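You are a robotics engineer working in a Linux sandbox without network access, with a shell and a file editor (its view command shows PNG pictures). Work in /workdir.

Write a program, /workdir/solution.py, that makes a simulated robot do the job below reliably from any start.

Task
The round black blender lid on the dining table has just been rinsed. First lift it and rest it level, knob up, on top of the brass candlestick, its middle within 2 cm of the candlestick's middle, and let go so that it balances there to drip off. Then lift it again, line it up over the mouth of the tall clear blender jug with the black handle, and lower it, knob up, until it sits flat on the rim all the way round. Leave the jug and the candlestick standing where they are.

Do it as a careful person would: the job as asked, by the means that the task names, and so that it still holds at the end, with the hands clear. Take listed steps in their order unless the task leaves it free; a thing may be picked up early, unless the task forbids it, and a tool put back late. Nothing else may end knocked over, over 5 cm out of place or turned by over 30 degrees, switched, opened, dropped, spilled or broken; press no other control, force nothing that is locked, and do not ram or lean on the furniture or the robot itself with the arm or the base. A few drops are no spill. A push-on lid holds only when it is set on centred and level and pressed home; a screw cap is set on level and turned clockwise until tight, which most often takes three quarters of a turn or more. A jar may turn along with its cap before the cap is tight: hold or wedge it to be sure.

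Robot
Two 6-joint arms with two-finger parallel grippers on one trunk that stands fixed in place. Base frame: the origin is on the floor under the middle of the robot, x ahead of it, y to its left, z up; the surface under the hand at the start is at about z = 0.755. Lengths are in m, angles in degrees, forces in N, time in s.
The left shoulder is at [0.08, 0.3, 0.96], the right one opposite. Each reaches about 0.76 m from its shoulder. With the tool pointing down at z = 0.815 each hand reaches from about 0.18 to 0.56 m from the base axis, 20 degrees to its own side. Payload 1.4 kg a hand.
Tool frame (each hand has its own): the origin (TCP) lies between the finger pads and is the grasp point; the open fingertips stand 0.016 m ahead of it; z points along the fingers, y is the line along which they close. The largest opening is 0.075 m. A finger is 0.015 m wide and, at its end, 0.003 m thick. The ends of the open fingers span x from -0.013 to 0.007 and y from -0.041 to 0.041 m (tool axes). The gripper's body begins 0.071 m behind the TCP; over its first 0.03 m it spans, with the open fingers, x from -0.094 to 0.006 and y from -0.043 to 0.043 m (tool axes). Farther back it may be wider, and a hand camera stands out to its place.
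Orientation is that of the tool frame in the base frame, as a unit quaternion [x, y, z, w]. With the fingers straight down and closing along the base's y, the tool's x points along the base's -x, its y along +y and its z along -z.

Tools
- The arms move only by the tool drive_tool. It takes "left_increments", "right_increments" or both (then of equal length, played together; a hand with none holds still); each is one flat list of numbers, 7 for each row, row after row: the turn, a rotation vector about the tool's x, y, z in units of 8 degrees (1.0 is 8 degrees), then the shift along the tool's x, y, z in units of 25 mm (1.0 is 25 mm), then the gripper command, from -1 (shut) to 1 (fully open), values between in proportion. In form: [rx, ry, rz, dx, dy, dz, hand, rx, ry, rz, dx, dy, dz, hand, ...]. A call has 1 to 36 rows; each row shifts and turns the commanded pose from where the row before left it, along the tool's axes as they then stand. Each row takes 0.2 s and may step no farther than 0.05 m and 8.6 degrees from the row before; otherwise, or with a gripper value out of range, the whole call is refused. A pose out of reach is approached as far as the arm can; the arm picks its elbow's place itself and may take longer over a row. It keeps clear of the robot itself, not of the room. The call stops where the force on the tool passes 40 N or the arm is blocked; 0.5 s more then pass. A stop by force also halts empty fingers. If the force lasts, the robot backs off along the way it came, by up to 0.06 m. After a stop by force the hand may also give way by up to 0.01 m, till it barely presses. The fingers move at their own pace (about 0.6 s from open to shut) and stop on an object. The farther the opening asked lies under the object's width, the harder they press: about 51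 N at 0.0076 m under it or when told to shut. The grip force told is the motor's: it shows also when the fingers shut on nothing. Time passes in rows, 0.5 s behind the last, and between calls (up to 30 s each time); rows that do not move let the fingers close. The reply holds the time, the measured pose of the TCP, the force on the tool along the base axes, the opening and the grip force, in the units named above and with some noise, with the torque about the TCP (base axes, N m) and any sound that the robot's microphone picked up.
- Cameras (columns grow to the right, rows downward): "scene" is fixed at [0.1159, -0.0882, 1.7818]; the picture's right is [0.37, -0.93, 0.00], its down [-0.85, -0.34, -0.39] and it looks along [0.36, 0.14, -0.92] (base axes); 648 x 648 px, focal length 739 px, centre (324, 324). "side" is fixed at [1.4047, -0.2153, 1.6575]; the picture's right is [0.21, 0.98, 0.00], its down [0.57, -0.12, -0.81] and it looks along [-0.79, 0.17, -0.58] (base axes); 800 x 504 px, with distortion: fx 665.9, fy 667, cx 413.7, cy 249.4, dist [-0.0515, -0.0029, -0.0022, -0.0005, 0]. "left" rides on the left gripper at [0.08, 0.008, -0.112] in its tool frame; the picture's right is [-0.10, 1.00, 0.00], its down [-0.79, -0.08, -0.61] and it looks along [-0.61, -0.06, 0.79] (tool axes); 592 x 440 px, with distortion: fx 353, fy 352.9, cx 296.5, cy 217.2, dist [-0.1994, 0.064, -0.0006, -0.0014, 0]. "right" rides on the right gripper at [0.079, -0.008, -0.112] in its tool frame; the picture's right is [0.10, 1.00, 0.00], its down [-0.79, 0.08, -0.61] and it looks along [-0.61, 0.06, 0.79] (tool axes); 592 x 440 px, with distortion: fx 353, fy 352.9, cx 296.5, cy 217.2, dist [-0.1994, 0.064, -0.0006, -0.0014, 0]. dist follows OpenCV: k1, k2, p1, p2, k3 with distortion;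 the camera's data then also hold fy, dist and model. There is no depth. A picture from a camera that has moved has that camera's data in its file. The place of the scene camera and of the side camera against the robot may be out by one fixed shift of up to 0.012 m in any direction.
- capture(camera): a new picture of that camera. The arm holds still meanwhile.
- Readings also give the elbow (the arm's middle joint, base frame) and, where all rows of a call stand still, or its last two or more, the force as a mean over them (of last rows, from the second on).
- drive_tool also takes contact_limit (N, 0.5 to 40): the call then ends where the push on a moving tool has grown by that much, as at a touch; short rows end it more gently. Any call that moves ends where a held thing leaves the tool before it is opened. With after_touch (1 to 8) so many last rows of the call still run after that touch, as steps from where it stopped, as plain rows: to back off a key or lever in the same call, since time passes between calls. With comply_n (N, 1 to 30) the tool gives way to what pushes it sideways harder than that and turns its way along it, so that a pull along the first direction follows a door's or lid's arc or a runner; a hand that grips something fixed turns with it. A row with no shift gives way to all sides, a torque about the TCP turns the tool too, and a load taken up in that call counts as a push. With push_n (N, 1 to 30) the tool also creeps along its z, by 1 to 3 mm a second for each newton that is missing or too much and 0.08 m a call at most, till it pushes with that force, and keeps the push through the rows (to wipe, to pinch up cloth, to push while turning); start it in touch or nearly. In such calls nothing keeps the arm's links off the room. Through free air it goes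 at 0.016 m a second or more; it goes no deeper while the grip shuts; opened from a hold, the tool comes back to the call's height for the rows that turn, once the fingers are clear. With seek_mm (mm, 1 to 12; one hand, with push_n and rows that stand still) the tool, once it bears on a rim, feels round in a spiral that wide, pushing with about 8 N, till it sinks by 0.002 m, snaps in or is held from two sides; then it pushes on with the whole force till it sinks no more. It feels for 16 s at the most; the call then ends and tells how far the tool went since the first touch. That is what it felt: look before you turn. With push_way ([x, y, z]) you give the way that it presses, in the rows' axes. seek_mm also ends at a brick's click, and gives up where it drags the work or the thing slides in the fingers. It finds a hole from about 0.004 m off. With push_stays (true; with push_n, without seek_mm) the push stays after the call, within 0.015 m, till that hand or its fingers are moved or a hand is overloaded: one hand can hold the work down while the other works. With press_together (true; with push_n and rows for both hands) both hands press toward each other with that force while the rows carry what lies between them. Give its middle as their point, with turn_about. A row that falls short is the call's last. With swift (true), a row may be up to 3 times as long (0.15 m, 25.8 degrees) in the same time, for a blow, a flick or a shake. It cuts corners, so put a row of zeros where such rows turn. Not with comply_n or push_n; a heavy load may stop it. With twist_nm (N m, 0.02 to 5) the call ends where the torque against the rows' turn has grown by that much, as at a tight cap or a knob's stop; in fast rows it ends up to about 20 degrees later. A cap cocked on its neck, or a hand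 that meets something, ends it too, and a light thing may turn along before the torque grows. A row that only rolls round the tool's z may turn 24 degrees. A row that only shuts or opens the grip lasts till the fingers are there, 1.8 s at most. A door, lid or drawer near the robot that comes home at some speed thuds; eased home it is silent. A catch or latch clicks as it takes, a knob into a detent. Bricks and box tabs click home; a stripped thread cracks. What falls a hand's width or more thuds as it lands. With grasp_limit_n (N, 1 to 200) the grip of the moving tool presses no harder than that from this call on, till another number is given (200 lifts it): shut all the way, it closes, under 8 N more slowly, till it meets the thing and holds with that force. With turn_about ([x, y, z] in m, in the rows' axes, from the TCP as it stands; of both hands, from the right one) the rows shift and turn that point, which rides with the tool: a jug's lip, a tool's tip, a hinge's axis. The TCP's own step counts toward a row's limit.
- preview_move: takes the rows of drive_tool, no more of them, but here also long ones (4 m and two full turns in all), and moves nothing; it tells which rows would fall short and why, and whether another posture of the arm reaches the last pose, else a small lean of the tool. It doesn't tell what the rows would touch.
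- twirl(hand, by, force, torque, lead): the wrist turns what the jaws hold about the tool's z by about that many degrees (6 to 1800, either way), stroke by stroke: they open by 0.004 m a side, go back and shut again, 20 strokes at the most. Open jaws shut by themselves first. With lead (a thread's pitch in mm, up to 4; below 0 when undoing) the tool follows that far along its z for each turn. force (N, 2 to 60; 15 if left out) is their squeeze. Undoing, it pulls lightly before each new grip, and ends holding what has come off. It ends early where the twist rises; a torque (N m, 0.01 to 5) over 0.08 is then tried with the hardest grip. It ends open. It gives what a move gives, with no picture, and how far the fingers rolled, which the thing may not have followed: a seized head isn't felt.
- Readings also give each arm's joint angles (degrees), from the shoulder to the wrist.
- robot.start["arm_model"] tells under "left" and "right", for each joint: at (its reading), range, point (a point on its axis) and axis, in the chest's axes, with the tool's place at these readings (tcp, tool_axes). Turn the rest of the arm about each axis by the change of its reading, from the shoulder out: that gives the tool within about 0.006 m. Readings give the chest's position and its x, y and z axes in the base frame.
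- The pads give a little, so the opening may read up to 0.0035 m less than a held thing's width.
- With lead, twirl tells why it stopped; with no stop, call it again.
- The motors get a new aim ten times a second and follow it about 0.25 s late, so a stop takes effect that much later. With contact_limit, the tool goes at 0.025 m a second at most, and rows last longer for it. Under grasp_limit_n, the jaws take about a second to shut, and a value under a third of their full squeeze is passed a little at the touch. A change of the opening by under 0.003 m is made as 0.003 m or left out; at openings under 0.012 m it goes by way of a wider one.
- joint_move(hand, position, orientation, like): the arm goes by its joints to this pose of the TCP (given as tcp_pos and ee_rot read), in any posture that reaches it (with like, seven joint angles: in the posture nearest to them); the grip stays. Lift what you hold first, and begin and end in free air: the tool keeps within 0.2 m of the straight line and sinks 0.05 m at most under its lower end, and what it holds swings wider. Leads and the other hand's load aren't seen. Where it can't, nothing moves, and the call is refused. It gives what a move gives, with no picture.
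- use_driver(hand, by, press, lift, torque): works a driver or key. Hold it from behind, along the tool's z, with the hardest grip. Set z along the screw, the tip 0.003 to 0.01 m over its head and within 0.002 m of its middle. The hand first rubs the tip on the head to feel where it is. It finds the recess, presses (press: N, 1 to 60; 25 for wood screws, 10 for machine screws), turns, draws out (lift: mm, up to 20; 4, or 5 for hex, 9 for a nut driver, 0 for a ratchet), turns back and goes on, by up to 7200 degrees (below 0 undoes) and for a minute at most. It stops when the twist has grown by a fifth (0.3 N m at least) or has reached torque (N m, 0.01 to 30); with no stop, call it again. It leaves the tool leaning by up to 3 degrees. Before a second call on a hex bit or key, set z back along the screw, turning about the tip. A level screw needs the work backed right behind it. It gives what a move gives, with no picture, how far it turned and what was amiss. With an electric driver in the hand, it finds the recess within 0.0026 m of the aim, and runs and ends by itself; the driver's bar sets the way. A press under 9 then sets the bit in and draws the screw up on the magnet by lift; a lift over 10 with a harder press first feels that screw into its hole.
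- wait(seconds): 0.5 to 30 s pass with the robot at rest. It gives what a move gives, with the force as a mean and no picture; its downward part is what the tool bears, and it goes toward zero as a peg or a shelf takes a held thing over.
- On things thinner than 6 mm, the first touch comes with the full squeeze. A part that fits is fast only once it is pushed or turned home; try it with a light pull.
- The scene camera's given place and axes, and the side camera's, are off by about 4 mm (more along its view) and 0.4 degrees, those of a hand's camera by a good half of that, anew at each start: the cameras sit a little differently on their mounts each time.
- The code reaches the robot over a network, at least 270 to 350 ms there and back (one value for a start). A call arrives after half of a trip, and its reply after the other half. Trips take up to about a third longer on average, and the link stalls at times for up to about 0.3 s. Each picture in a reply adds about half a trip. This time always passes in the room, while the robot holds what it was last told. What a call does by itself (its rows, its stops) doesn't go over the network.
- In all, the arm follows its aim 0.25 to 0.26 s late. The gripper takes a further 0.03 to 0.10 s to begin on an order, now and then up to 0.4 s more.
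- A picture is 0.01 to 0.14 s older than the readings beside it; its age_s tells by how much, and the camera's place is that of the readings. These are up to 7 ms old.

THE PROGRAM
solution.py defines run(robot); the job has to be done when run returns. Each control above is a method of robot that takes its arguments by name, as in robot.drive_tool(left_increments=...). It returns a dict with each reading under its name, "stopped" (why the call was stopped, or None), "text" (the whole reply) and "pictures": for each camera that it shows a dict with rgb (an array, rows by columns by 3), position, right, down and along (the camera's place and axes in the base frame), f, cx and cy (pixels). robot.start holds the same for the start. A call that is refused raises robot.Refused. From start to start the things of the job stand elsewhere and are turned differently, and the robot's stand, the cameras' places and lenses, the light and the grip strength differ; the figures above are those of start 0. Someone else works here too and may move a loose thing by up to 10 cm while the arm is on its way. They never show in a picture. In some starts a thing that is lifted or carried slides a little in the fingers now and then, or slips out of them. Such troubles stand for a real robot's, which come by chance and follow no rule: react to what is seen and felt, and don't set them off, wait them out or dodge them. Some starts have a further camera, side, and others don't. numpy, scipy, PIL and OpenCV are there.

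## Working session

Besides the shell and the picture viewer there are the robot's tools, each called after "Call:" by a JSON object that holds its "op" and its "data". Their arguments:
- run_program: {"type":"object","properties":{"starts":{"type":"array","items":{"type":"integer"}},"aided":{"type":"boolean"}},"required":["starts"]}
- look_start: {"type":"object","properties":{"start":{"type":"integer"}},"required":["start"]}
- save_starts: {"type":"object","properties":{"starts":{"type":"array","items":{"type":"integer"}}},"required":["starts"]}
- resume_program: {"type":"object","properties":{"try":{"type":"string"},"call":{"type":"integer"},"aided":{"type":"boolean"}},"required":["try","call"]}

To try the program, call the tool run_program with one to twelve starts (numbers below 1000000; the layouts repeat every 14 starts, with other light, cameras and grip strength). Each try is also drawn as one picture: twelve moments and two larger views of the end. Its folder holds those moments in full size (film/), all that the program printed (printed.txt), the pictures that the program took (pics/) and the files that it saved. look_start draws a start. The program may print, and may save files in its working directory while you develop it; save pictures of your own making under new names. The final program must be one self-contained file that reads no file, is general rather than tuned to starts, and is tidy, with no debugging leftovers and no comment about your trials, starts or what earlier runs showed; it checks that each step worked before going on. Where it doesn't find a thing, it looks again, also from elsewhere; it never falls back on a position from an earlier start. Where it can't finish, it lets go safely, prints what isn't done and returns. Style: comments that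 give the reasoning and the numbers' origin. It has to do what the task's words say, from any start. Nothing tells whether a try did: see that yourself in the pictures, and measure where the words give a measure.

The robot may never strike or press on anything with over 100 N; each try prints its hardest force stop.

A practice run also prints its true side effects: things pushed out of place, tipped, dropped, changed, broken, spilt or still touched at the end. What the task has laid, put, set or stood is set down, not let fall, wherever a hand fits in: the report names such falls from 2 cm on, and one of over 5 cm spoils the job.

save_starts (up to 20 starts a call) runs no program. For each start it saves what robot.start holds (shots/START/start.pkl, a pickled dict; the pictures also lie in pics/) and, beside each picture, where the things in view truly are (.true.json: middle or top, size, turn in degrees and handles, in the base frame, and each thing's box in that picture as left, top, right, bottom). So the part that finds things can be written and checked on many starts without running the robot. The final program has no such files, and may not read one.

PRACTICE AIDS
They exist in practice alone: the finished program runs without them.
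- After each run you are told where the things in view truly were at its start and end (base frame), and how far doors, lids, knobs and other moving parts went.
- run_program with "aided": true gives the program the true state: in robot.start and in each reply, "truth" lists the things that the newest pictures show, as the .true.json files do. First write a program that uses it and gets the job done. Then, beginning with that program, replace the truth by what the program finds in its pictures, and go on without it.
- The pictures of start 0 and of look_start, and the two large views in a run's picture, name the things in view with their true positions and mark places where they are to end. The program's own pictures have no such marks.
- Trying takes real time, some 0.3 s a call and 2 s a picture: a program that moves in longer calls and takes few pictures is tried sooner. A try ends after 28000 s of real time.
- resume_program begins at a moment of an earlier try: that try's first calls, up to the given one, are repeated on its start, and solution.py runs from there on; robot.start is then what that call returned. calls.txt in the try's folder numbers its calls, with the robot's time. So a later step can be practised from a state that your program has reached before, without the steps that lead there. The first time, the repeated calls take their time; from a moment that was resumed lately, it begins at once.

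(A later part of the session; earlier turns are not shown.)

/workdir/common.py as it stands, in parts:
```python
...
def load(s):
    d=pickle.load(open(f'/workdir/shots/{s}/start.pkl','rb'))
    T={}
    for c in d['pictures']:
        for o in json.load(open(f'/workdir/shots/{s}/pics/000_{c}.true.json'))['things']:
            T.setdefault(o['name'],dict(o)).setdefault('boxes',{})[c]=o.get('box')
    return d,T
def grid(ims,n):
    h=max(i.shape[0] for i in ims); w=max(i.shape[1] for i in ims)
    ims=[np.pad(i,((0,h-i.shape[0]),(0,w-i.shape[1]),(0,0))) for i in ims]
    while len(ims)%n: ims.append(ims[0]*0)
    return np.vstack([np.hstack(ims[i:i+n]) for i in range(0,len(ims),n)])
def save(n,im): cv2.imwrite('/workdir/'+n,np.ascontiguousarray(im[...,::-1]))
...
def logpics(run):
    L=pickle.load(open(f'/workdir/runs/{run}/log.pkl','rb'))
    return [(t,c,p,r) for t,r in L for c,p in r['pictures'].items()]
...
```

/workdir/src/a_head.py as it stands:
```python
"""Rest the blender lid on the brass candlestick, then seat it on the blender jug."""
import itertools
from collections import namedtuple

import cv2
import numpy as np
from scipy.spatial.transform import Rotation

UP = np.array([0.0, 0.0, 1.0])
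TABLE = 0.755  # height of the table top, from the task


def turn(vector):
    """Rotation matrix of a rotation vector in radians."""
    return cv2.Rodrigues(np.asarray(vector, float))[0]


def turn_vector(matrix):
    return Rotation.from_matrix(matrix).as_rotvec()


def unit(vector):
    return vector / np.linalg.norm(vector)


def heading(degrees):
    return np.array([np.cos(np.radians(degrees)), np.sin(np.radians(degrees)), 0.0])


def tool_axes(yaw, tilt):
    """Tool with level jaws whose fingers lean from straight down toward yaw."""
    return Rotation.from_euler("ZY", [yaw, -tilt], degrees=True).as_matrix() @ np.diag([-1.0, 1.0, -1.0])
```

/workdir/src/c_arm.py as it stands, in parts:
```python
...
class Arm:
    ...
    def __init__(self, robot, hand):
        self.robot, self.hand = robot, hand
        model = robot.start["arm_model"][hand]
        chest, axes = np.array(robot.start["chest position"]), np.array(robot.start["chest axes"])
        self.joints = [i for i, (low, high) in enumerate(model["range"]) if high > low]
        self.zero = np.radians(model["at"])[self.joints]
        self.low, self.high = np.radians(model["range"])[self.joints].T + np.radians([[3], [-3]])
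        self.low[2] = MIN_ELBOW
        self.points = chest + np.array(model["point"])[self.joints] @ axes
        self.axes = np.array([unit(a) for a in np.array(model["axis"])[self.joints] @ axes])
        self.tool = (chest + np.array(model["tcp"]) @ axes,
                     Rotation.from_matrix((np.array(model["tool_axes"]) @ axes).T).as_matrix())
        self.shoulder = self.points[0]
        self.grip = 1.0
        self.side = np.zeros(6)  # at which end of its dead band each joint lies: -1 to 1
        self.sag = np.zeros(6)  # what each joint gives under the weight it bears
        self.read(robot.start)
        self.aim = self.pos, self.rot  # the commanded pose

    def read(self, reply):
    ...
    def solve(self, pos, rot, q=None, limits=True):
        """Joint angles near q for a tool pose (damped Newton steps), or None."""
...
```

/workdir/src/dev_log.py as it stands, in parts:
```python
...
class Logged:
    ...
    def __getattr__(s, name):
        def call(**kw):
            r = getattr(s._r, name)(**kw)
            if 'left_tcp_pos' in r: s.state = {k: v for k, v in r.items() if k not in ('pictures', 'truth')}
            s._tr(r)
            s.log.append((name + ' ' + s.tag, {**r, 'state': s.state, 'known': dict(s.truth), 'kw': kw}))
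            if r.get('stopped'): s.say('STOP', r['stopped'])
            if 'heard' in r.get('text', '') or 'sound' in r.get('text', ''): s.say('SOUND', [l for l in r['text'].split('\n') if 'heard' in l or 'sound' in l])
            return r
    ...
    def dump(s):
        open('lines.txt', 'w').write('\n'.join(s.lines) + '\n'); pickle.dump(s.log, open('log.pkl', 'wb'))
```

View /workdir/m0.png

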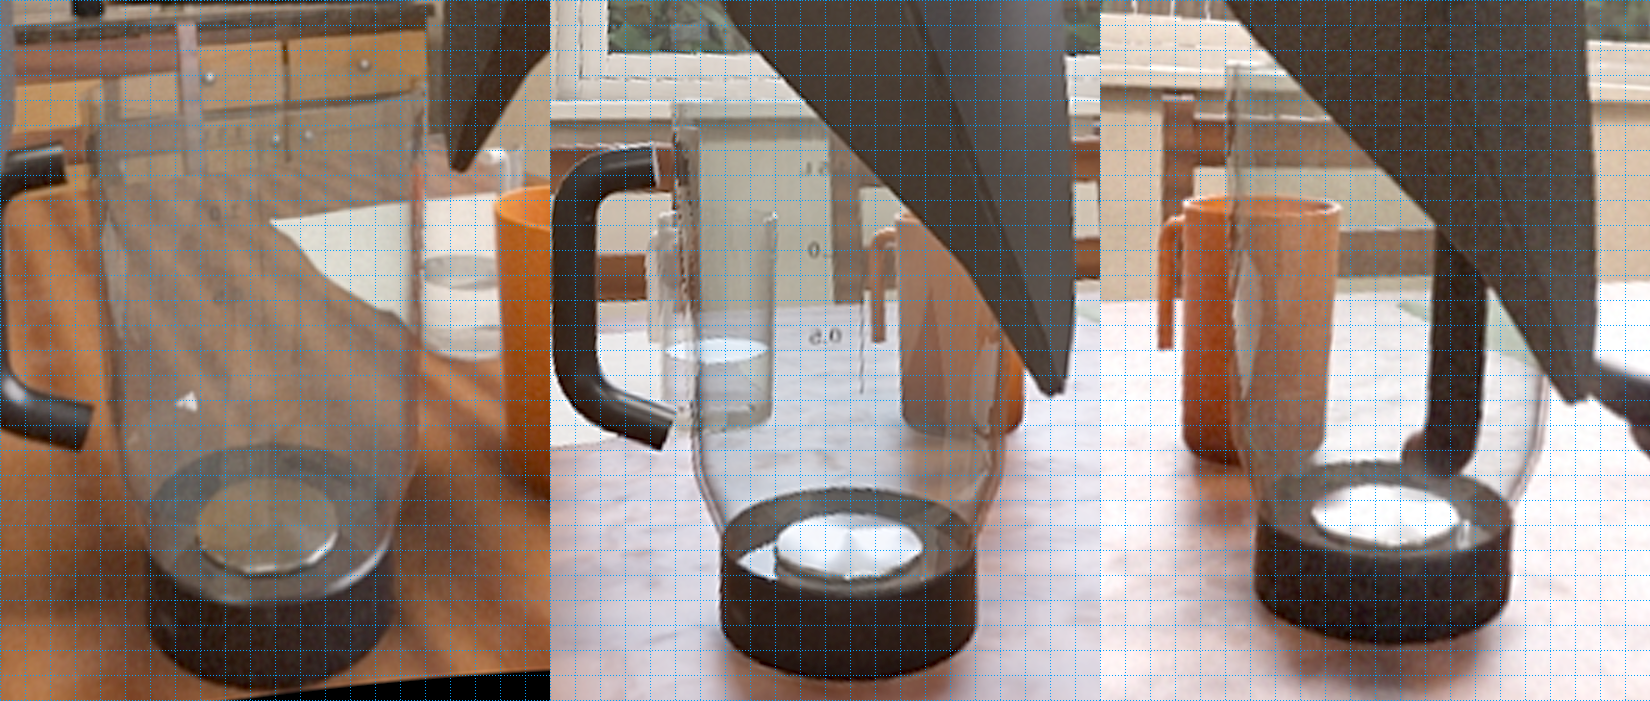

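```bash
cd /workdir; cat > src/b_vision.py <<'E'

# ---------------------------------------------------------------- shapes

class Turned:
    """A shape turned on a lathe: its profile (radius, height) in mm from the foot upward.

    Rings are circles that show as a line even where they are no outline.
    Above the height solid the shape is clear glass and hides nothing.
    """

    def __init__(self, profile, rings=(), solid=np.inf):
        self.profile = np.array([(0, profile[0][1]), *profile, (0, profile[-1][1])]) / 1000
        self.rings = np.reshape(rings, (-1, 2)) / 1000
        self.radius, self.height = self.profile.max(axis=0)
        self.solid = min(solid / 1000, self.height)

    def lines(self, eye, spacing):
        """Points and directions of the lines seen from eye, in the shape's own frame."""
        distance, towards = np.hypot(*eye[:2]), np.arctan2(eye[1], eye[0])
        steps = np.diff(self.profile, axis=0)
        normals = steps[:, ::-1] * [1, -1]
        points, directions = [], []

        def add_circle(r, z, faces=None):
            count = int(2 * np.pi * r / spacing) + 4
            angles = np.arange(count) * 2 * np.pi / count
            if faces is not None:  # an edge is an outline where just one of its two faces is seen
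                seen = [nr * (distance * np.cos(angles) - r) + nz * (eye[2] - z) > 0 for nr, nz in faces]
                angles = angles[seen[0] != seen[1]]
            cos, sin = np.cos(angles + towards), np.sin(angles + towards)
            points.append(np.c_[r * cos, r * sin, np.full(len(cos), z)])
            directions.append(np.c_[-sin, cos, np.zeros(len(cos))])

        for r, z in self.rings:
            add_circle(r, z)
        for i, (r, z) in enumerate(self.profile[1:-1], 1):
            convex = steps[i] @ normals[i - 1] < 0
            if convex and not (self.rings == (r, z)).all(axis=1).any():
                add_circle(r, z, normals[i - 1:i + 1])
        for (r, z), (dr, dz), (nr, nz) in zip(self.profile, steps, normals):
            count = round(np.hypot(dr, dz) / spacing)
            cosine = (r * nr - nz * (eye[2] - z)) / (nr * distance) if nr else 1
            if abs(cosine) < 1 and count:  # the two lines along which the view grazes this cone
                for angle in (towards + np.arccos(cosine), towards - np.arccos(cosine)):
                    out = np.array([np.cos(angle), np.sin(angle), 0])
                    along = dr * out + dz * UP
                    points.append(r * out + z * UP + np.outer((np.arange(count) + 0.5) / count, along))
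                    directions.append(np.tile(unit(along), (count, 1)))
        points, directions = np.vstack(points), np.vstack(directions)
        rays = eye - points
        rays /= np.linalg.norm(rays, axis=1)[:, None]
        probes = points[:, None] + np.geomspace(0.002, 2 * self.radius, 24)[:, None] * rays[:, None]
        heights = probes[..., 2]
        radii = np.interp(heights, self.profile[1:-1, 1], self.profile[1:-1, 0])
        inside = (heights > 2e-4) & (heights < self.solid - 2e-4) & (np.hypot(*probes.T[:2]).T < radii - 4e-4)
        return points[~inside.any(axis=1)], directions[~inside.any(axis=1)]


class Fingers:
    """The edges of the open fingers that stand out against the room in a hand's camera (tool frame, mm)."""

    def __init__(self, corners):
        self.corners = np.array(corners) / 1000

    def lines(self, eye, spacing):
        points, directions = [], []
        for side in (-1, 1):
            corners = self.corners * [1, side, 1]
            for start, step in zip(corners, np.diff(corners, axis=0)):
                count = round(np.linalg.norm(step) / spacing) + 1
                points.append(start + np.outer((np.arange(count) + 0.5) / count, step))
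                directions.append(np.tile(unit(step), (count, 1)))
        return np.vstack(points), np.vstack(directions)


#SHAPES
LID = Turned([(60, 0), (62.5, 12), (72, 12.1), (72, 20), (70, 23), (22, 28), (22, 29), (25, 31), (25, 36), (22, 39)])
STICK = Turned([(36, 0), (36, 4), (11, 14), (7, 30), (11.5, 41), (7, 51), (14, 64), (14, 85)], rings=[(14, 85)])
JUG = Turned([(51, 0), (51, 33), (49, 33.1), (60, 68), (68, 205)], rings=[(51, 33), (29, 36), (68, 205)], solid=33)
FINGERS = Fingers([(-45, 37.5, -40), (-20, 37.5, 0), (-7, 37.5, 16), (5, 37.5, 16), (5, 40.5, 16), (9, 52, -25)])
#END


# ---------------------------------------------------------------- seeing

class Placed:
    """Something with an estimated pose, and the doubt about the first guess at that pose.

    doubt holds standard deviations: m along the base's x, y, z, then degrees about them.
    """

    def __init__(self, pos, rot, doubt):
        self.pos, self.rot = np.array(pos, float), np.array(rot, float)
        self.guess = self.pos, self.rot
        self.doubt = np.r_[doubt[:3], np.radians(doubt[3:])]

    def move(self, step):
        self.pos, self.rot = self.pos + step[:3], turn(step[3:]) @ self.rot

    def drift(self):
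        return np.r_[self.pos - self.guess[0], turn_vector(self.rot @ self.guess[1].T)]


class Thing(Placed):
    """A shape at a place: pos is the middle of its foot."""

    def __init__(self, shape, pos, doubt, rot=np.eye(3)):
        super().__init__(pos, rot, doubt)
        self.shape = shape

    def tilt(self):
        return np.degrees(np.arccos(min(1.0, self.rot[2, 2])))


class View(Placed):
    """A picture, its camera and its edges. The columns of rot are the picture's right, down and along."""

    def __init__(self, picture, doubt):
        axes = np.array([picture["right"], picture["down"], picture["along"]]).T
        super().__init__(picture["position"], Rotation.from_matrix(axes).as_matrix(), doubt)
        self.focal = np.array([picture["f"], picture.get("fy", picture["f"])])
        self.centre = np.array([picture["cx"], picture["cy"]])
        self.dist = picture.get("dist", np.zeros(5))
        self.rgb = np.asarray(picture["rgb"], np.float32)
        self.covered = np.zeros(self.rgb.shape[:2], np.uint8)  # by the camera's own hand
        self.blockers = np.zeros((0, 4))  # balls that may stand in the line of sight
        # Brightness and two colour differences; the glass jug shows mostly as a loss of colour.
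        mix = np.float32([[1 / 3, 1 / 3, 1 / 3], [1, -1, 0], [0.5, 0.5, -1]])
        smooth = cv2.GaussianBlur(cv2.transform(self.rgb, mix), (0, 0), 0.7)
        self.dx, self.dy = (cv2.Sobel(smooth, cv2.CV_32F, *order, scale=1 / 8) for order in ((1, 0), (0, 1)))
        xx, xy, yy = ((a * b).sum(axis=2) for a, b in ((self.dx, self.dx), (self.dx, self.dy), (self.dy, self.dy)))
        # An edge counts in full once it is well above the picture's grain (its flattest quarter).
        self.faint = 1.0 + 2.0 * np.sqrt(np.percentile(xx + yy, 25))
        field = np.dstack([xx - yy, 2 * xy]) / (xx + yy + self.faint ** 2)[..., None]
        self.field = cv2.GaussianBlur(field, (0, 0), 1.3)  # edge directions, as doubled angles

    def pixels(self, points):
        local = (points - self.pos) @ self.rot
        flat = local[..., :2] / np.maximum(local[..., 2:], 1e-3)
        x, y = flat[..., 0], flat[..., 1]
        k1, k2, p1, p2, k3 = self.dist
        r2 = x * x + y * y
        bent = flat * (1 + r2 * (k1 + r2 * (k2 + r2 * k3)))[..., None]
        bent += np.stack([2 * p1 * x * y + p2 * (r2 + 2 * x * x), p1 * (r2 + 2 * y * y) + 2 * p2 * x * y], -1)
        return bent * self.focal + self.centre + PIXEL_SHIFT

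    def outline(self, thing, spacing=3):
        """Visible points on a thing's lines, about so many pixels apart: in space, in the picture, and their normals."""
        eye = (self.pos - thing.pos) @ thing.rot
        points, directions = thing.shape.lines(eye, spacing * np.linalg.norm(eye) / self.focal[0])
        points, directions = thing.pos + points @ thing.rot.T, directions @ thing.rot.T
        at = self.pixels(points)
        along = (self.pixels(points + 1e-4 * directions) - at) / 1e-4
        speed = np.linalg.norm(along, axis=1)
        rays = points - self.pos
        reach = np.linalg.norm(rays, axis=1)
        height, width = self.covered.shape
        # Lines that run nearly along the ray crowd into a few pixels and tell nothing.
        keep = (speed * reach > 0.2 * self.focal[0]) & (at > 3).all(axis=1) & (at < (width - 4, height - 4)).all(axis=1)
        column, row = np.clip(at.round(), 0, (width - 1, height - 1)).astype(int).T
        keep &= (self.covered[row, column] == 0) | (reach < 0.125)  # the fingers are no nearer than that
        to_balls = self.blockers[:, :3] - self.pos
        depth = rays @ to_balls.T / reach[:, None]
        miss = (to_balls ** 2).sum(axis=1) - depth ** 2
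        keep &= ~((miss < self.blockers[:, 3] ** 2) & (depth > 0) & (depth < reach[:, None])).any(axis=1)
        return points[keep], at[keep], along[keep, ::-1] * [1, -1] / speed[keep, None]

    def edges(self, at, normals, spread):
        """For each point: how far along its normal the best edge lies, and how good it is (0 to 1)."""
        offsets = np.arange(-2.5 * spread - 1, 2.5 * spread + 1.1, 0.5)
        tangents = normals[:, ::-1] * [1, -1]
        dx = dy = 0
        for aside in (-1.2, 0, 1.2):
            probes = (at + aside * tangents)[:, None] + offsets[:, None] * normals[:, None]
            dx, dy = dx + sample(self.dx, probes) / 3, dy + sample(self.dy, probes) / 3
        across, along = (((dx * d[:, :1, None] + dy * d[:, 1:, None]) ** 2).sum(axis=2) for d in (normals, tangents))
        strength = np.sqrt(across)
        before, middle, after = strength[:, :-2], strength[:, 1:-1], strength[:, 2:]
        good = (across / (across + 8 * along + self.faint ** 2))[:, 1:-1] * ((middle >= before) & (middle > after))
        best = np.argmax(good * middle ** 0.3 * np.exp(-0.5 * (offsets[1:-1] / (1.5 * spread)) ** 2), axis=1)
        before, middle, after, good = (a[np.arange(len(at)), best] for a in (before, middle, after, good))
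        between = 0.25 * (after - before) / np.maximum(2 * middle - before - after, 1e-6)
        return offsets[1:-1][best] + np.clip(between, -0.25, 0.25), good

    def support(self, thing):
        """The share of a thing's visible lines that lies on edges, and the number of points that it rests on."""
        _, at, normals = self.outline(thing)
        if len(at) < 15:
            return 0.0, 0
        offsets, good = self.edges(at, normals, 1.0)
        return np.mean(good * np.exp(-0.5 * (offsets / 0.9) ** 2)), len(at)


PIXEL_SHIFT = 0.0


def sample(image, at):
    at = at.astype(np.float32)
    return cv2.remap(image, at[..., 0], at[..., 1], cv2.INTER_LINEAR, borderMode=cv2.BORDER_REPLICATE)


def adjust(pairs, spreads=(3, 2, 1.5, 1, 1, 0.8, 0.8)):
    """Move cameras and things, within their doubts, until each (view, thing) pair's lines lie on its edges.

    Returns a function that gives the covariance of one pose's position against another's.
    """
    poses = list({id(pose): pose for pair in pairs for pose in pair}.values())
    slot = {id(pose): slice(6 * i, 6 * i + 6) for i, pose in enumerate(poses)}
    prior = np.concatenate([pose.doubt for pose in poses]) ** -2.0
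    for spread in spreads:
        normal = np.diag(prior)
        pull = -prior * np.concatenate([pose.drift() for pose in poses])
        for view, thing in pairs:
            points, at, normals = view.outline(thing)
            if len(points) < 15:
                continue
            offsets, good = view.edges(at, normals, spread)
            # Neighbours share their errors, so a whole outline counts as some 30 points of 0.4 pixel each.
            weights = good ** 2 / (1 + (offsets / spread) ** 2) ** 2 * min(1, 30 / len(points)) / 0.4 ** 2
            slope = np.stack([((view.pixels(points + 1e-5 * axis) - at) * normals).sum(axis=1) / 1e-5
                              for axis in np.eye(3)], axis=1)
            jacobian = np.zeros((len(points), len(prior)))
            jacobian[:, slot[id(thing)]] = np.c_[slope, np.cross(points - thing.pos, slope)]
            jacobian[:, slot[id(view)]] = -np.c_[slope, np.cross(points - view.pos, slope)]
            normal += jacobian.T @ (weights[:, None] * jacobian)
            pull += jacobian.T @ (weights * offsets)
        step = np.linalg.solve(normal, pull)
        for pose in poses:
            pose.move(step[slot[id(pose)]])
    covariance = np.linalg.inv(normal)

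    def between(one, other):
        pick = np.eye(len(prior))[slot[id(one)]][:3] - np.eye(len(prior))[slot[id(other)]][:3]
        return pick @ covariance @ pick.T

    return between


def best_shifts(view, thing, reach, count=2):
    """Slide a thing's lines over the picture by up to reach pixels; the best (score, shift) pairs."""
    _, at, normals = view.outline(thing, 4)
    if len(at) < 15:
        return []
    field = view.field * (view.covered == 0)[..., None] if np.linalg.norm(thing.pos - view.pos) > 0.2 else view.field
    field = cv2.copyMakeBorder(field, reach, reach, reach, reach, cv2.BORDER_CONSTANT)
    cos, sin = np.ascontiguousarray(field.transpose(2, 0, 1))
    scores = np.zeros((reach + 1, reach + 1), np.float32)
    for (column, row), (nx, ny) in zip(at.round().astype(int).tolist(), normals.tolist()):
        window = np.s_[row:row + 2 * reach + 1:2, column:column + 2 * reach + 1:2]
        scores += (nx * nx - ny * ny) * cos[window] + 2 * nx * ny * sin[window]
    found = []
    for _ in range(count):
        row, column = np.unravel_index(np.argmax(scores), scores.shape)
        found.append((scores[row, column] / (len(at) + 15), np.array([2 * column, 2 * row]) - reach))
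        scores[max(0, row - 3):row + 4, max(0, column - 3):column + 4] = -np.inf
    return found

E
cat > vis.py <<'E'
import os
src=''.join(open('/workdir/src/'+f).read() for f in ('a_head.py','b_vision.py','c_arm.py','d_plan.py'))
exec(compile(src,'joined','exec'))
from common import load,grid,save,crop,logpics,proj,rect
import pickle,glob,copy,time
np.set_printoptions(precision=2,suppress=True,linewidth=200)
def true_foot(K,name):
    o=K[name]; c=np.array(o['centre'],float)
    if name=='blender jug': c-=0.027*heading(o['yaw']); c[2]=0.755
    elif name=='brass candlestick': c[2]=0.755
    else:
        c[2]-=0.0195
        if abs(c[2]-0.755)<0.0012: c[2]=0.755
    return c
NAMES={'lid':'blender lid','stick':'brass candlestick','jug':'blender jug'}
def draw(view,things,size=320,gamma=.6,flip=False):
    A=[view.outline(t) for t in things]; at=np.vstack([a[1] for a in A])
    if len(at)==0: return np.zeros((size,size,3),np.uint8)
    lo,hi=at.min(0),at.max(0); c=(lo+hi)/2; h=(hi-lo).max()/2+10; s=size/2/h*(-1 if flip else 1)
    M=np.array([[s,0,size/2-s*c[0]],[0,s,size/2-s*c[1]]])
    im=cv2.warpAffine((255*(view.rgb/255)**gamma).astype(np.uint8),M,(size,size),flags=cv2.INTER_CUBIC)
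    for _,at,n in A:
        if not len(at): continue
        o,g=view.edges(at,n,1.0); q=g*np.exp(-.5*(o/.9)**2)
        for u,k in zip(at,q): cv2.circle(im,tuple(((M[:,:2]@u+M[:,2])*16).astype(int)),14,(0,255,0) if k>.4 else (255,0,0),-1,cv2.LINE_AA,4)
    return im
E
cat > t1.py <<'E'
from vis import *
# coarse + refine around the truth, to gather fits for shape calibration
SH={'lid':LID,'stick':STICK,'jug':JUG}
def find(view,thing,reach):
    c=[]; p0,r0=thing.pos,thing.rot; ray=p0-view.pos; d=np.linalg.norm(ray); side=unit(np.cross(ray,UP))
    hand=len(view.rgb)==440
    for sc,roll,pitch in (itertools.product((.96,1,1.04),(-4,0,4),(-4,0,4)) if hand else [(1,0,0)]):
        thing.pos=view.pos+sc*ray; thing.rot=turn(np.radians(roll)*ray/d+np.radians(pitch)*side)@r0
        for s,sh in best_shifts(view,thing,reach): c.append((s,sh,thing.pos,thing.rot))
    c.sort(key=lambda e:-e[0]); best=None
    for s,sh,p,r in c[:5]:
        u=view.pixels(p+r[:,2]*thing.shape.height/2); J=np.stack([(view.pixels(p+r[:,2]*thing.shape.height/2+1e-4*a)-u)/1e-4 for a in np.eye(3)],1)
        dp=np.linalg.pinv(J)@sh; w=turn(np.cross(ray,dp)/d**2)
        t=Thing(thing.shape,view.pos+w@(p-view.pos),[.03]*3+[8,8,.01],w@r); adjust([(view,t)]); q=view.support(t)[0]
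        if best is None or q>best[0]: best=(q,t)
    return best
out=[]
for run in sorted(glob.glob('runs/00[67]_*')):
    for tag,c,p,r in logpics(run[5:]):
        if tag=='start' or c=='side': continue
        tg=tag.split(' ',1)[1]; which=[]
        if tg=='survey': which=['lid','stick','jug']
        elif tg in('pre','over','lifted'): which=['lid']
        elif tg=='stick hover' and c=='left': which=['lid','stick']
        elif tg=='stick left' and c=='right': which=['lid']
        elif tg=='jug hover' and c=='right': which=['lid','jug']
        for n in which:
            v=View(p,[1e-6]*6); t=Thing(SH[n],true_foot(r['known'],NAMES[n]),[1]*6)
            b=find(v,t,20 if c=='scene' else 50)
            if b: out.append((run[5:],tg,c,n,p,b[1].pos,b[1].rot,b[0],true_foot(r['known'],NAMES[n])))
pickle.dump(out,open('fits.pkl','wb'))
from collections import defaultdict
D=defaultdict(list)
for o in out: D[o[1],o[2],o[3]].append(o[7])
for k,v in D.items(): print(k,np.sort(v)[[0,1,len(v)//2,-1]])
E
time python3 t1.py
```

```text
('survey', 'scene', 'lid') [0.65 0.65 0.73 0.87]
('survey', 'scene', 'stick') [0.66 0.68 0.72 0.88]
('survey', 'scene', 'jug') [0.43 0.44 0.51 0.62]
('pre', 'right', 'lid') [0.38 0.41 0.52 0.61]
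('over', 'right', 'lid') [0.41 0.5  0.57 0.74]
('lifted', 'right', 'lid') [0.35 0.37 0.44 0.56]
('stick hover', 'left', 'lid') [0.4  0.46 0.51 0.53]
('stick hover', 'left', 'stick') [0.55 0.57 0.66 0.76]
('stick left', 'right', 'lid') [0.49 0.49 0.59 0.64]
('pre', 'left', 'lid') [0.44 0.45 0.54 0.59]
('over', 'left', 'lid') [0.38 0.44 0.55 0.58]
('lifted', 'left', 'lid') [0.33 0.35 0.44 0.74]
('jug hover', 'right', 'lid') [0.28 0.31 0.53 0.64]
('jug hover', 'right', 'jug') [0.14 0.36 0.41 0.44]
real	0m41.375s
user	0m40.548s
sys	0m0.500s
```

```bash
cd /workdir; sed -i 's/ + self.centre + PIXEL_SHIFT/ + self.centre/; /^PIXEL_SHIFT = 0.0$/,+2d' src/b_vision.py; cat > cal.py <<'E'
from vis import *
import sys
F=pickle.load(open('fits.pkl','rb'))
init={'lid':([(60,0),(62.5,12),(71,12.1),(72,14),(72,20),(69.5,23),(22,28),(22,29),(24.5,30),(25,32),(25,36),(22,38.3),(12,39)],[],np.inf,[(0,1),(4,0),(12,1)]),
 'stick':([(36,0),(36,4),(11,14),(7,30),(11.5,41),(7,51),(14,64),(14,85)],[7],np.inf,[(0,1),(1,0),(7,1)]),
 'jug':([(51,0),(51,33),(49,33.1),(60,68),(68,205),(29,36)],[1,4,5],33,[(0,1),(4,0),(4,1)])}
for name,(P,rings,solid,fixed) in init.items():
    P=np.array(P,float); P0=P.copy(); npf=len(P)-(name=='jug')
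    mk=lambda P: Turned([tuple(x) for x in P[:npf]],[tuple(P[i]) for i in rings],P[1,1] if name=='jug' else solid)
    S=[(View(o[4],[1e-6]*6),Thing(None,o[5],[.03]*3+[8,8,.01],o[6]),o) for o in F if o[3]==name and o[7]>0.33]
    for it in range(8):
        sh=mk(P); H=np.eye(P.size)/1.5**2; g=(P0-P).ravel()/1.5**2; sup=[]
        for i,j in fixed: H[2*i+j,2*i+j]+=1e6
        for v,t,o in S:
            t.shape=sh; adjust([(v,t)],(1.5,1) if it<3 else (1,)); sup.append(v.support(t)[0])
            X,at,n=v.outline(t); sp=1.5 if it<3 else 1; off,good=v.edges(at,n,sp); w=good**2/(1+(off/sp)**2)**2*min(1,30/len(X))/.16
            sl=np.stack([((v.pixels(X+1e-5*a)-at)*n).sum(1)/1e-5 for a in np.eye(3)],1)
            Jp=np.c_[sl,np.cross(X-t.pos,sl)]; loc=(X-t.pos)@t.rot; rz=np.c_[np.hypot(loc[:,0],loc[:,1]),loc[:,2]]*1000
            sloc=sl@t.rot/1000; d=np.c_[(sloc[:,:2]*loc[:,:2]).sum(1)/np.hypot(loc[:,0],loc[:,1]),sloc[:,2]]
            W=np.zeros((len(X),len(P)))
            for k,x in enumerate(rz):
                dv=np.linalg.norm(P-x,axis=1)
                if dv.min()<1e-4: W[k,dv.argmin()]=1; continue
                a=P[:npf-1]; b=np.diff(P[:npf],axis=0); u=np.clip(((x-a)*b).sum(1)/(b*b).sum(1),0,1); m=np.linalg.norm(a+u[:,None]*b-x,axis=1).argmin(); W[k,m]=1-u[m]; W[k,m+1]=u[m]
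            Js=(W[:,:,None]*d[:,None,:]).reshape(len(X),-1)
            A=Jp.T@(w[:,None]*Jp)+np.diag(t.doubt**-2.); B=Jp.T@(w[:,None]*Js); Ai=np.linalg.inv(A)
            H+=Js.T@(w[:,None]*Js)-B.T@Ai@B; g+=Js.T@(w*off)-B.T@Ai@(Jp.T@(w*off))
        P+=np.linalg.solve(H,g).reshape(-1,2)
        P[:npf,1]=np.maximum.accumulate(P[:npf,1]+0.02*np.arange(npf))-0.02*np.arange(npf)*0 if (np.diff(P[:npf,1])<=0).any() else P[:npf,1]
    print(name,len(S),np.mean(sup).round(3),[(round(float(a),1),round(float(b),1)) for a,b in P])
    rng=np.random.default_rng(1); idx=rng.choice(len(S),6,replace=False)
    init[name]=[draw(S[i][0],[S[i][1]],flip=S[i][2][2]!='scene') for i in idx]
save('m0.png',grid(sum(init.values(),[]),6))
E
time python3 cal.py
```

```text
lid 152 0.647 [(60.3, 0.0), (63.5, 12.0), (71.3, 12.2), (72.0, 13.4), (72.0, 21.1), (70.3, 23.2), (22.9, 26.7), (23.4, 28.1), (23.8, 30.2), (24.3, 32.8), (24.2, 35.2), (21.1, 37.5), (2.8, 40.2)]
stick 28 0.713 [(36.1, -0.0), (36.0, 4.6), (11.5, 14.1), (6.9, 30.0), (11.5, 39.8), (6.9, 50.2), (13.4, 61.9), (14.2, 85.0)]
jug 27 0.534 [(50.4, 0.0), (50.9, 31.2), (51.2, 32.4), (61.9, 66.5), (68.0, 205.0), (28.6, 30.1)]
real	0m23.171s
user	0m21.462s
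sys	0m1.911s
```

View /workdir/m0.png

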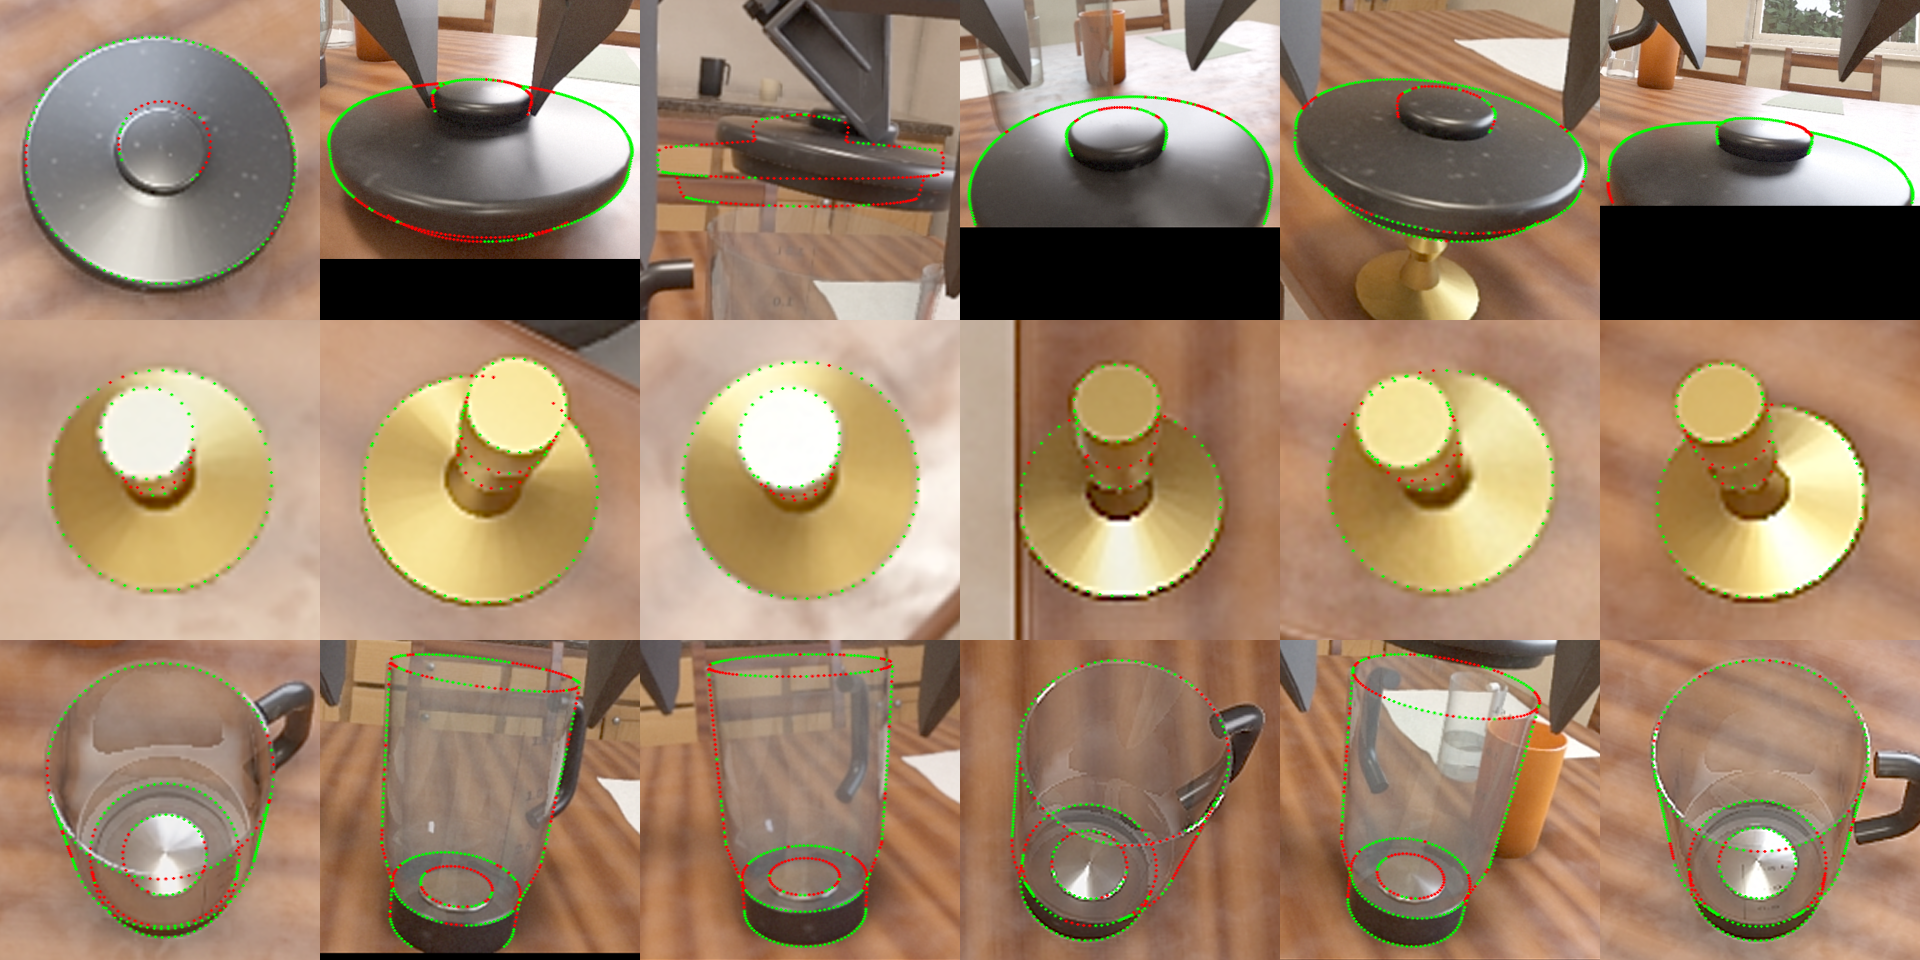

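```bash
cd /workdir; python3 - <<'E'
s=open('src/b_vision.py').read()
a=s.index('class View(Placed):'); b=s.index('    def outline(self, thing')
s=s[:a]+'''class Camera(Placed):
    """The camera of a picture. The columns of rot are the picture's right, down and along."""

    def __init__(self, picture, doubt):
        axes = np.array([picture["right"], picture["down"], picture["along"]]).T
        super().__init__(picture["position"], Rotation.from_matrix(axes).as_matrix(), doubt)
        self.focal = np.array([picture["f"], picture.get("fy", picture["f"])])
        self.centre = np.array([picture["cx"], picture["cy"]])
        self.dist = picture.get("dist", np.zeros(5))

    def pixels(self, points):
        local = (points - self.pos) @ self.rot
        flat = local[..., :2] / np.maximum(local[..., 2:], 1e-3)
        x, y = flat[..., 0], flat[..., 1]
        k1, k2, p1, p2, k3 = self.dist
        r2 = x * x + y * y
        bent = flat * (1 + r2 * (k1 + r2 * (k2 + r2 * k3)))[..., None]
        bent += np.stack([2 * p1 * x * y + p2 * (r2 + 2 * x * x), p1 * (r2 + 2 * y * y) + 2 * p2 * x * y], -1)
        return bent * self.focal + self.centre

    def slopes(self, points):
        """How far each point's pixel moves per metre along x, y and z (points by 2 by 3)."""
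        at = self.pixels(points)
        return np.stack([(self.pixels(points + 1e-5 * axis) - at) / 1e-5 for axis in np.eye(3)], axis=-1)


class View:
    """A picture with its edges, and what may hide things in it."""

    def __init__(self, picture, camera, blockers=np.zeros((0, 4))):
        self.camera = camera
        self.blockers = blockers  # balls (x, y, z, radius) that may stand in the line of sight
        self.rgb = np.asarray(picture["rgb"], np.float32)
        self.covered = np.zeros(self.rgb.shape[:2], np.uint8)  # by the camera's own fingers
        # Brightness, flattened toward white, and two colour ratios: neither shadows on the wood
        # nor highlights on the lid change the ratios, and the glass shows as a loss of colour.
        red, green, blue = cv2.GaussianBlur(self.rgb, (0, 0), 0.7).transpose(2, 0, 1)
        bright = (red + green + blue) / 3
        self.colours = np.dstack([KY * bright / (bright + BY), KC * (red - green) / (bright + BC),
                                  KC * ((red + green) / 2 - blue) / (bright + BC)])
        self.dx, self.dy = (cv2.Sobel(self.colours, cv2.CV_32F, *order, scale=1 / 8) for order in ((1, 0), (0, 1)))
        xx, xy, yy = ((a * b).sum(axis=2) for a, b in ((self.dx, self.dx), (self.dx, self.dy), (self.dy, self.dy)))
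        # An edge counts in full once it is well above the picture's grain (its flattest quarter).
        self.faint = F0 + F1 * np.sqrt(np.percentile(xx + yy, 25))
        field = np.dstack([xx - yy, 2 * xy]) / (xx + yy + self.faint ** 2)[..., None]
        self.field = cv2.GaussianBlur(field, (0, 0), 1.3)  # edge directions, as doubled angles

'''+s[b:]
a=s.index('    def outline(self, thing'); b=s.index('    def edges(')
s=s[:a]+s[a:b].replace('self.pos','camera.pos').replace('self.focal','camera.focal').replace('self.pixels','camera.pixels').replace('        eye = (','        camera = self.camera\n        eye = (')+s[b:]
s=s.replace("for pair in pairs for pose in pair}","for view, thing in pairs for pose in (view.camera, thing)}")
s=s.replace("""            slope = np.stack([((view.pixels(points + 1e-5 * axis) - at) * normals).sum(axis=1) / 1e-5
                              for axis in np.eye(3)], axis=1)
""","""            slope = np.einsum("ni,nij->nj", normals, view.camera.slopes(points))
""").replace("slot[id(view)]] = -np.c_[slope, np.cross(points - view.pos, slope)]","slot[id(view.camera)]] = -np.c_[slope, np.cross(points - view.camera.pos, slope)]")
s=s.replace("""    field = view.field * (view.covered == 0)[..., None] if np.linalg.norm(thing.pos - view.pos) > 0.2 else view.field
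    field = cv2.copyMakeBorder(field, reach, reach, reach, reach, cv2.BORDER_CONSTANT)
    cos, sin = np.ascontiguousarray(field.transpose(2, 0, 1))
""","""    cos, sin = (np.pad(view.field[..., part], reach) for part in (0, 1))
""")
s=s.replace("def sample(image","KY, BY, KC, BC, F0, F1 = 300, 120, 100, 40, 1.0, 2.0\n\n\ndef sample(image")
s+='''
def match(view, guesses, reach, doubt, tries=5):
    """Slide each guess over the picture and refine the best ones, with the camera held still.

    Returns (support, thing) pairs, best first. doubt says how the refined thing may move and lean.
    """
    camera = view.camera
    still = copy.copy(view)
    still.camera = copy.copy(camera)
    still.camera.guess, still.camera.doubt = (camera.pos, camera.rot), np.full(6, 1e-7)
    slid = [(score, shift, guess) for guess in guesses for score, shift in best_shifts(view, guess, reach)]
    found = []
    for _, shift, guess in sorted(slid, key=lambda entry: -entry[0])[:tries]:
        middle = guess.pos + guess.rot[:, 2] * guess.shape.height / 2
        slopes, ray = camera.slopes(middle), middle - camera.pos
        if doubt[2] < 0.001:  # a thing that stands on the table slides along it
            pos, rot = guess.pos + [*np.linalg.solve(slopes[:, :2], shift), 0], guess.rot
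        else:  # otherwise the shift stands for a turn of the camera
            swing = turn(np.cross(ray, np.linalg.pinv(slopes) @ shift) / (ray @ ray))
            pos, rot = camera.pos + swing @ (guess.pos - camera.pos), swing @ guess.rot
        thing = Thing(guess.shape, pos, doubt, rot)
        adjust([(still, thing)])
        found.append((view.support(thing), thing))
    return sorted(found, key=lambda entry: -entry[0])


def find_near(view, shape, pos, rot, reach, leans=(-4, 0, 4)):
    """The best (support, thing) near an expected pose, trying other distances and leans as well."""
    middle = pos + rot[:, 2] * shape.height / 2
    ray = unit(middle - view.camera.pos)
    guesses = []
    for farther, roll, pitch in itertools.product((-0.012, 0, 0.012), leans, leans):
        leant = turn(np.radians(roll * ray + pitch * unit(np.cross(ray, UP)))) @ rot
        guesses.append(Thing(shape, middle + farther * ray - leant[:, 2] * shape.height / 2, LOOSE, leant))
    return (match(view, guesses, reach, LOOSE) or [(0.0, None)])[0]

'''
s=s.replace('''        """The share of a thing's visible lines that lies on edges, and the number of points that it rests on."""''','''        """The share of a thing's visible lines that lies on edges; it counts for less if little is visible."""''').replace("            return 0.0, 0\n","            return 0.0\n").replace("return np.mean(good * np.exp(-0.5 * (offsets / 0.9) ** 2)), len(at)","return np.sum(good * np.exp(-0.5 * (offsets / 0.9) ** 2)) / (len(at) + 10)")
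s=s.replace("class Placed:","LOOSE = (0.03, 0.03, 0.03, 8, 8, 0.01)  # a turned shape's spin cannot be seen, so it is held\nSTANDING = (0.03, 0.03, 0.0002, 0.02, 0.02, 0.01)\n\n\nclass Placed:")
a=s.index('#SHAPES'); b=s.index('#END')
s=s[:a]+'''#SHAPES
LID = Turned([(60.3, 0), (63.5, 12), (71.3, 12.2), (72, 13.4), (72, 21.1), (70.3, 23.2), (22.9, 26.7),
              (24.3, 32), (24.2, 35.2), (21.1, 37.5), (8, 39)])
STICK = Turned([(36, 0), (36, 4.6), (11.5, 14), (7, 30), (11.5, 40), (7, 50), (13.5, 62), (14.2, 85)], rings=[(14.2, 85)])
JUG = Turned([(50.5, 0), (51, 31.5), (61.9, 66.5), (68, 205)], rings=[(51, 31.5), (29, 35), (68, 205)], solid=31.5)
FINGERS = Fingers([(-45, 37.5, -40), (-20, 37.5, 0), (-7, 37.5, 16), (5, 37.5, 16), (5, 40.5, 16), (9, 52, -25)])
'''+s[b:]
open('src/b_vision.py','w').write(s)
h=open('src/a_head.py').read().replace("import itertools\nfrom collections import namedtuple\n","import copy\nimport itertools\n"); open('src/a_head.py','w').write(h)
E
cat > fcal.py <<'E'
from vis import *
P=np.array([(-40,37.5,-30),(-19,37.5,1),(-7,37.5,16),(5,37.5,16),(5,40.5,15),(6,43,0),(9,52,-25)],float);P0=P.copy()
S=[]
for s in range(20):
    d,T=load(s)
    for h in('left','right'):
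        p=d['pictures'][h]; v=View(p,Camera(p,[1e-7]*6)); t=Thing(None,d[h+'_tcp_pos'],[.002]*3+[.25]*3,Rotation.from_quat(d[h+'_ee_rot']).as_matrix()); S.append((v,t,h))
for it in range(10):
    sh=Fingers(P); H=np.diag(np.tile([1/2**2,1/2**2,1/2**2],len(P))); 
    for i in range(4): H[3*i+1,3*i+1]=1e4
    g=H@(P0-P).ravel(); sup=[]
    for v,t,h in S:
        t.shape=sh; adjust([(v,t)],(6,4,3,2,1.5) if it<3 else (2,1)); sup.append(v.support(t))
        X,at,n=v.outline(t); sp=2.5 if it<4 else 1; off,good=v.edges(at,n,sp); w=good**2/(1+(off/sp)**2)**2*min(1,30/len(X))/.16
        sl=np.einsum('ni,nij->nj',n,v.camera.slopes(X)); Jp=np.c_[sl,np.cross(X-t.pos,sl)]; loc=(X-t.pos)@t.rot*1000; sg=np.sign(loc[:,1]); loc[:,1]*=sg; d=sl@t.rot/1000; d[:,1]*=sg
        W=np.zeros((len(X),len(P))); a=P[:-1]; b=np.diff(P,axis=0)
        for k,x in enumerate(loc):
            u=np.clip(((x-a)*b).sum(1)/(b*b).sum(1),0,1); m=np.linalg.norm(a+u[:,None]*b-x,axis=1).argmin(); W[k,m]=1-u[m]; W[k,m+1]=u[m]
        Js=(W[:,:,None]*d[:,None,:]).reshape(len(X),-1); pr=t.doubt**-2.
        A=Jp.T@(w[:,None]*Jp)+np.diag(pr); B=Jp.T@(w[:,None]*Js); Ai=np.linalg.inv(A)
        H+=Js.T@(w[:,None]*Js)-B.T@Ai@B; g+=Js.T@(w*off)-B.T@Ai@(Jp.T@(w*off)-pr*t.drift())
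    P+=np.linalg.solve(H,g).reshape(-1,3)
print(P.round(1).tolist(),np.sort(sup)[[0,1,2,20,-1]])
for hh in('left','right'):
    D=np.array([t.drift()[:3]@t.rot*1000 for v,t,h in S if h==hh]); print(hh,D.mean(0),D.std(0),abs(D).max(0))
o=np.argsort(sup)
save('m0.png',grid([draw(S[i][0],[S[i][1]],480,flip=True)[100:380] for i in (o[0],o[1],o[20],o[-1])],4))
E
sed -i 's/view.outline(t) for t in things/view.outline(t) for t in things/' vis.py; time python3 fcal.py
```

```text
[[-37.7, 37.5, -31.3], [-17.4, 37.5, 1.2], [-5.1, 37.5, 15.0], [5.1, 37.5, 15.3], [6.2, 39.8, 14.9], [7.5, 43.7, -13.7], [9.2, 46.9, -26.3]] [0.74 0.75 0.76 0.84 0.89]
left [ 1.11  0.77 -0.81] [1.67 1.37 2.12] [4.99 3.09 4.86]
right [-0.66 -0.16 -0.09] [2.4  1.55 2.27] [5.17 3.12 4.72]
real	0m5.724s
user	0m5.480s
sys	0m0.376s
```

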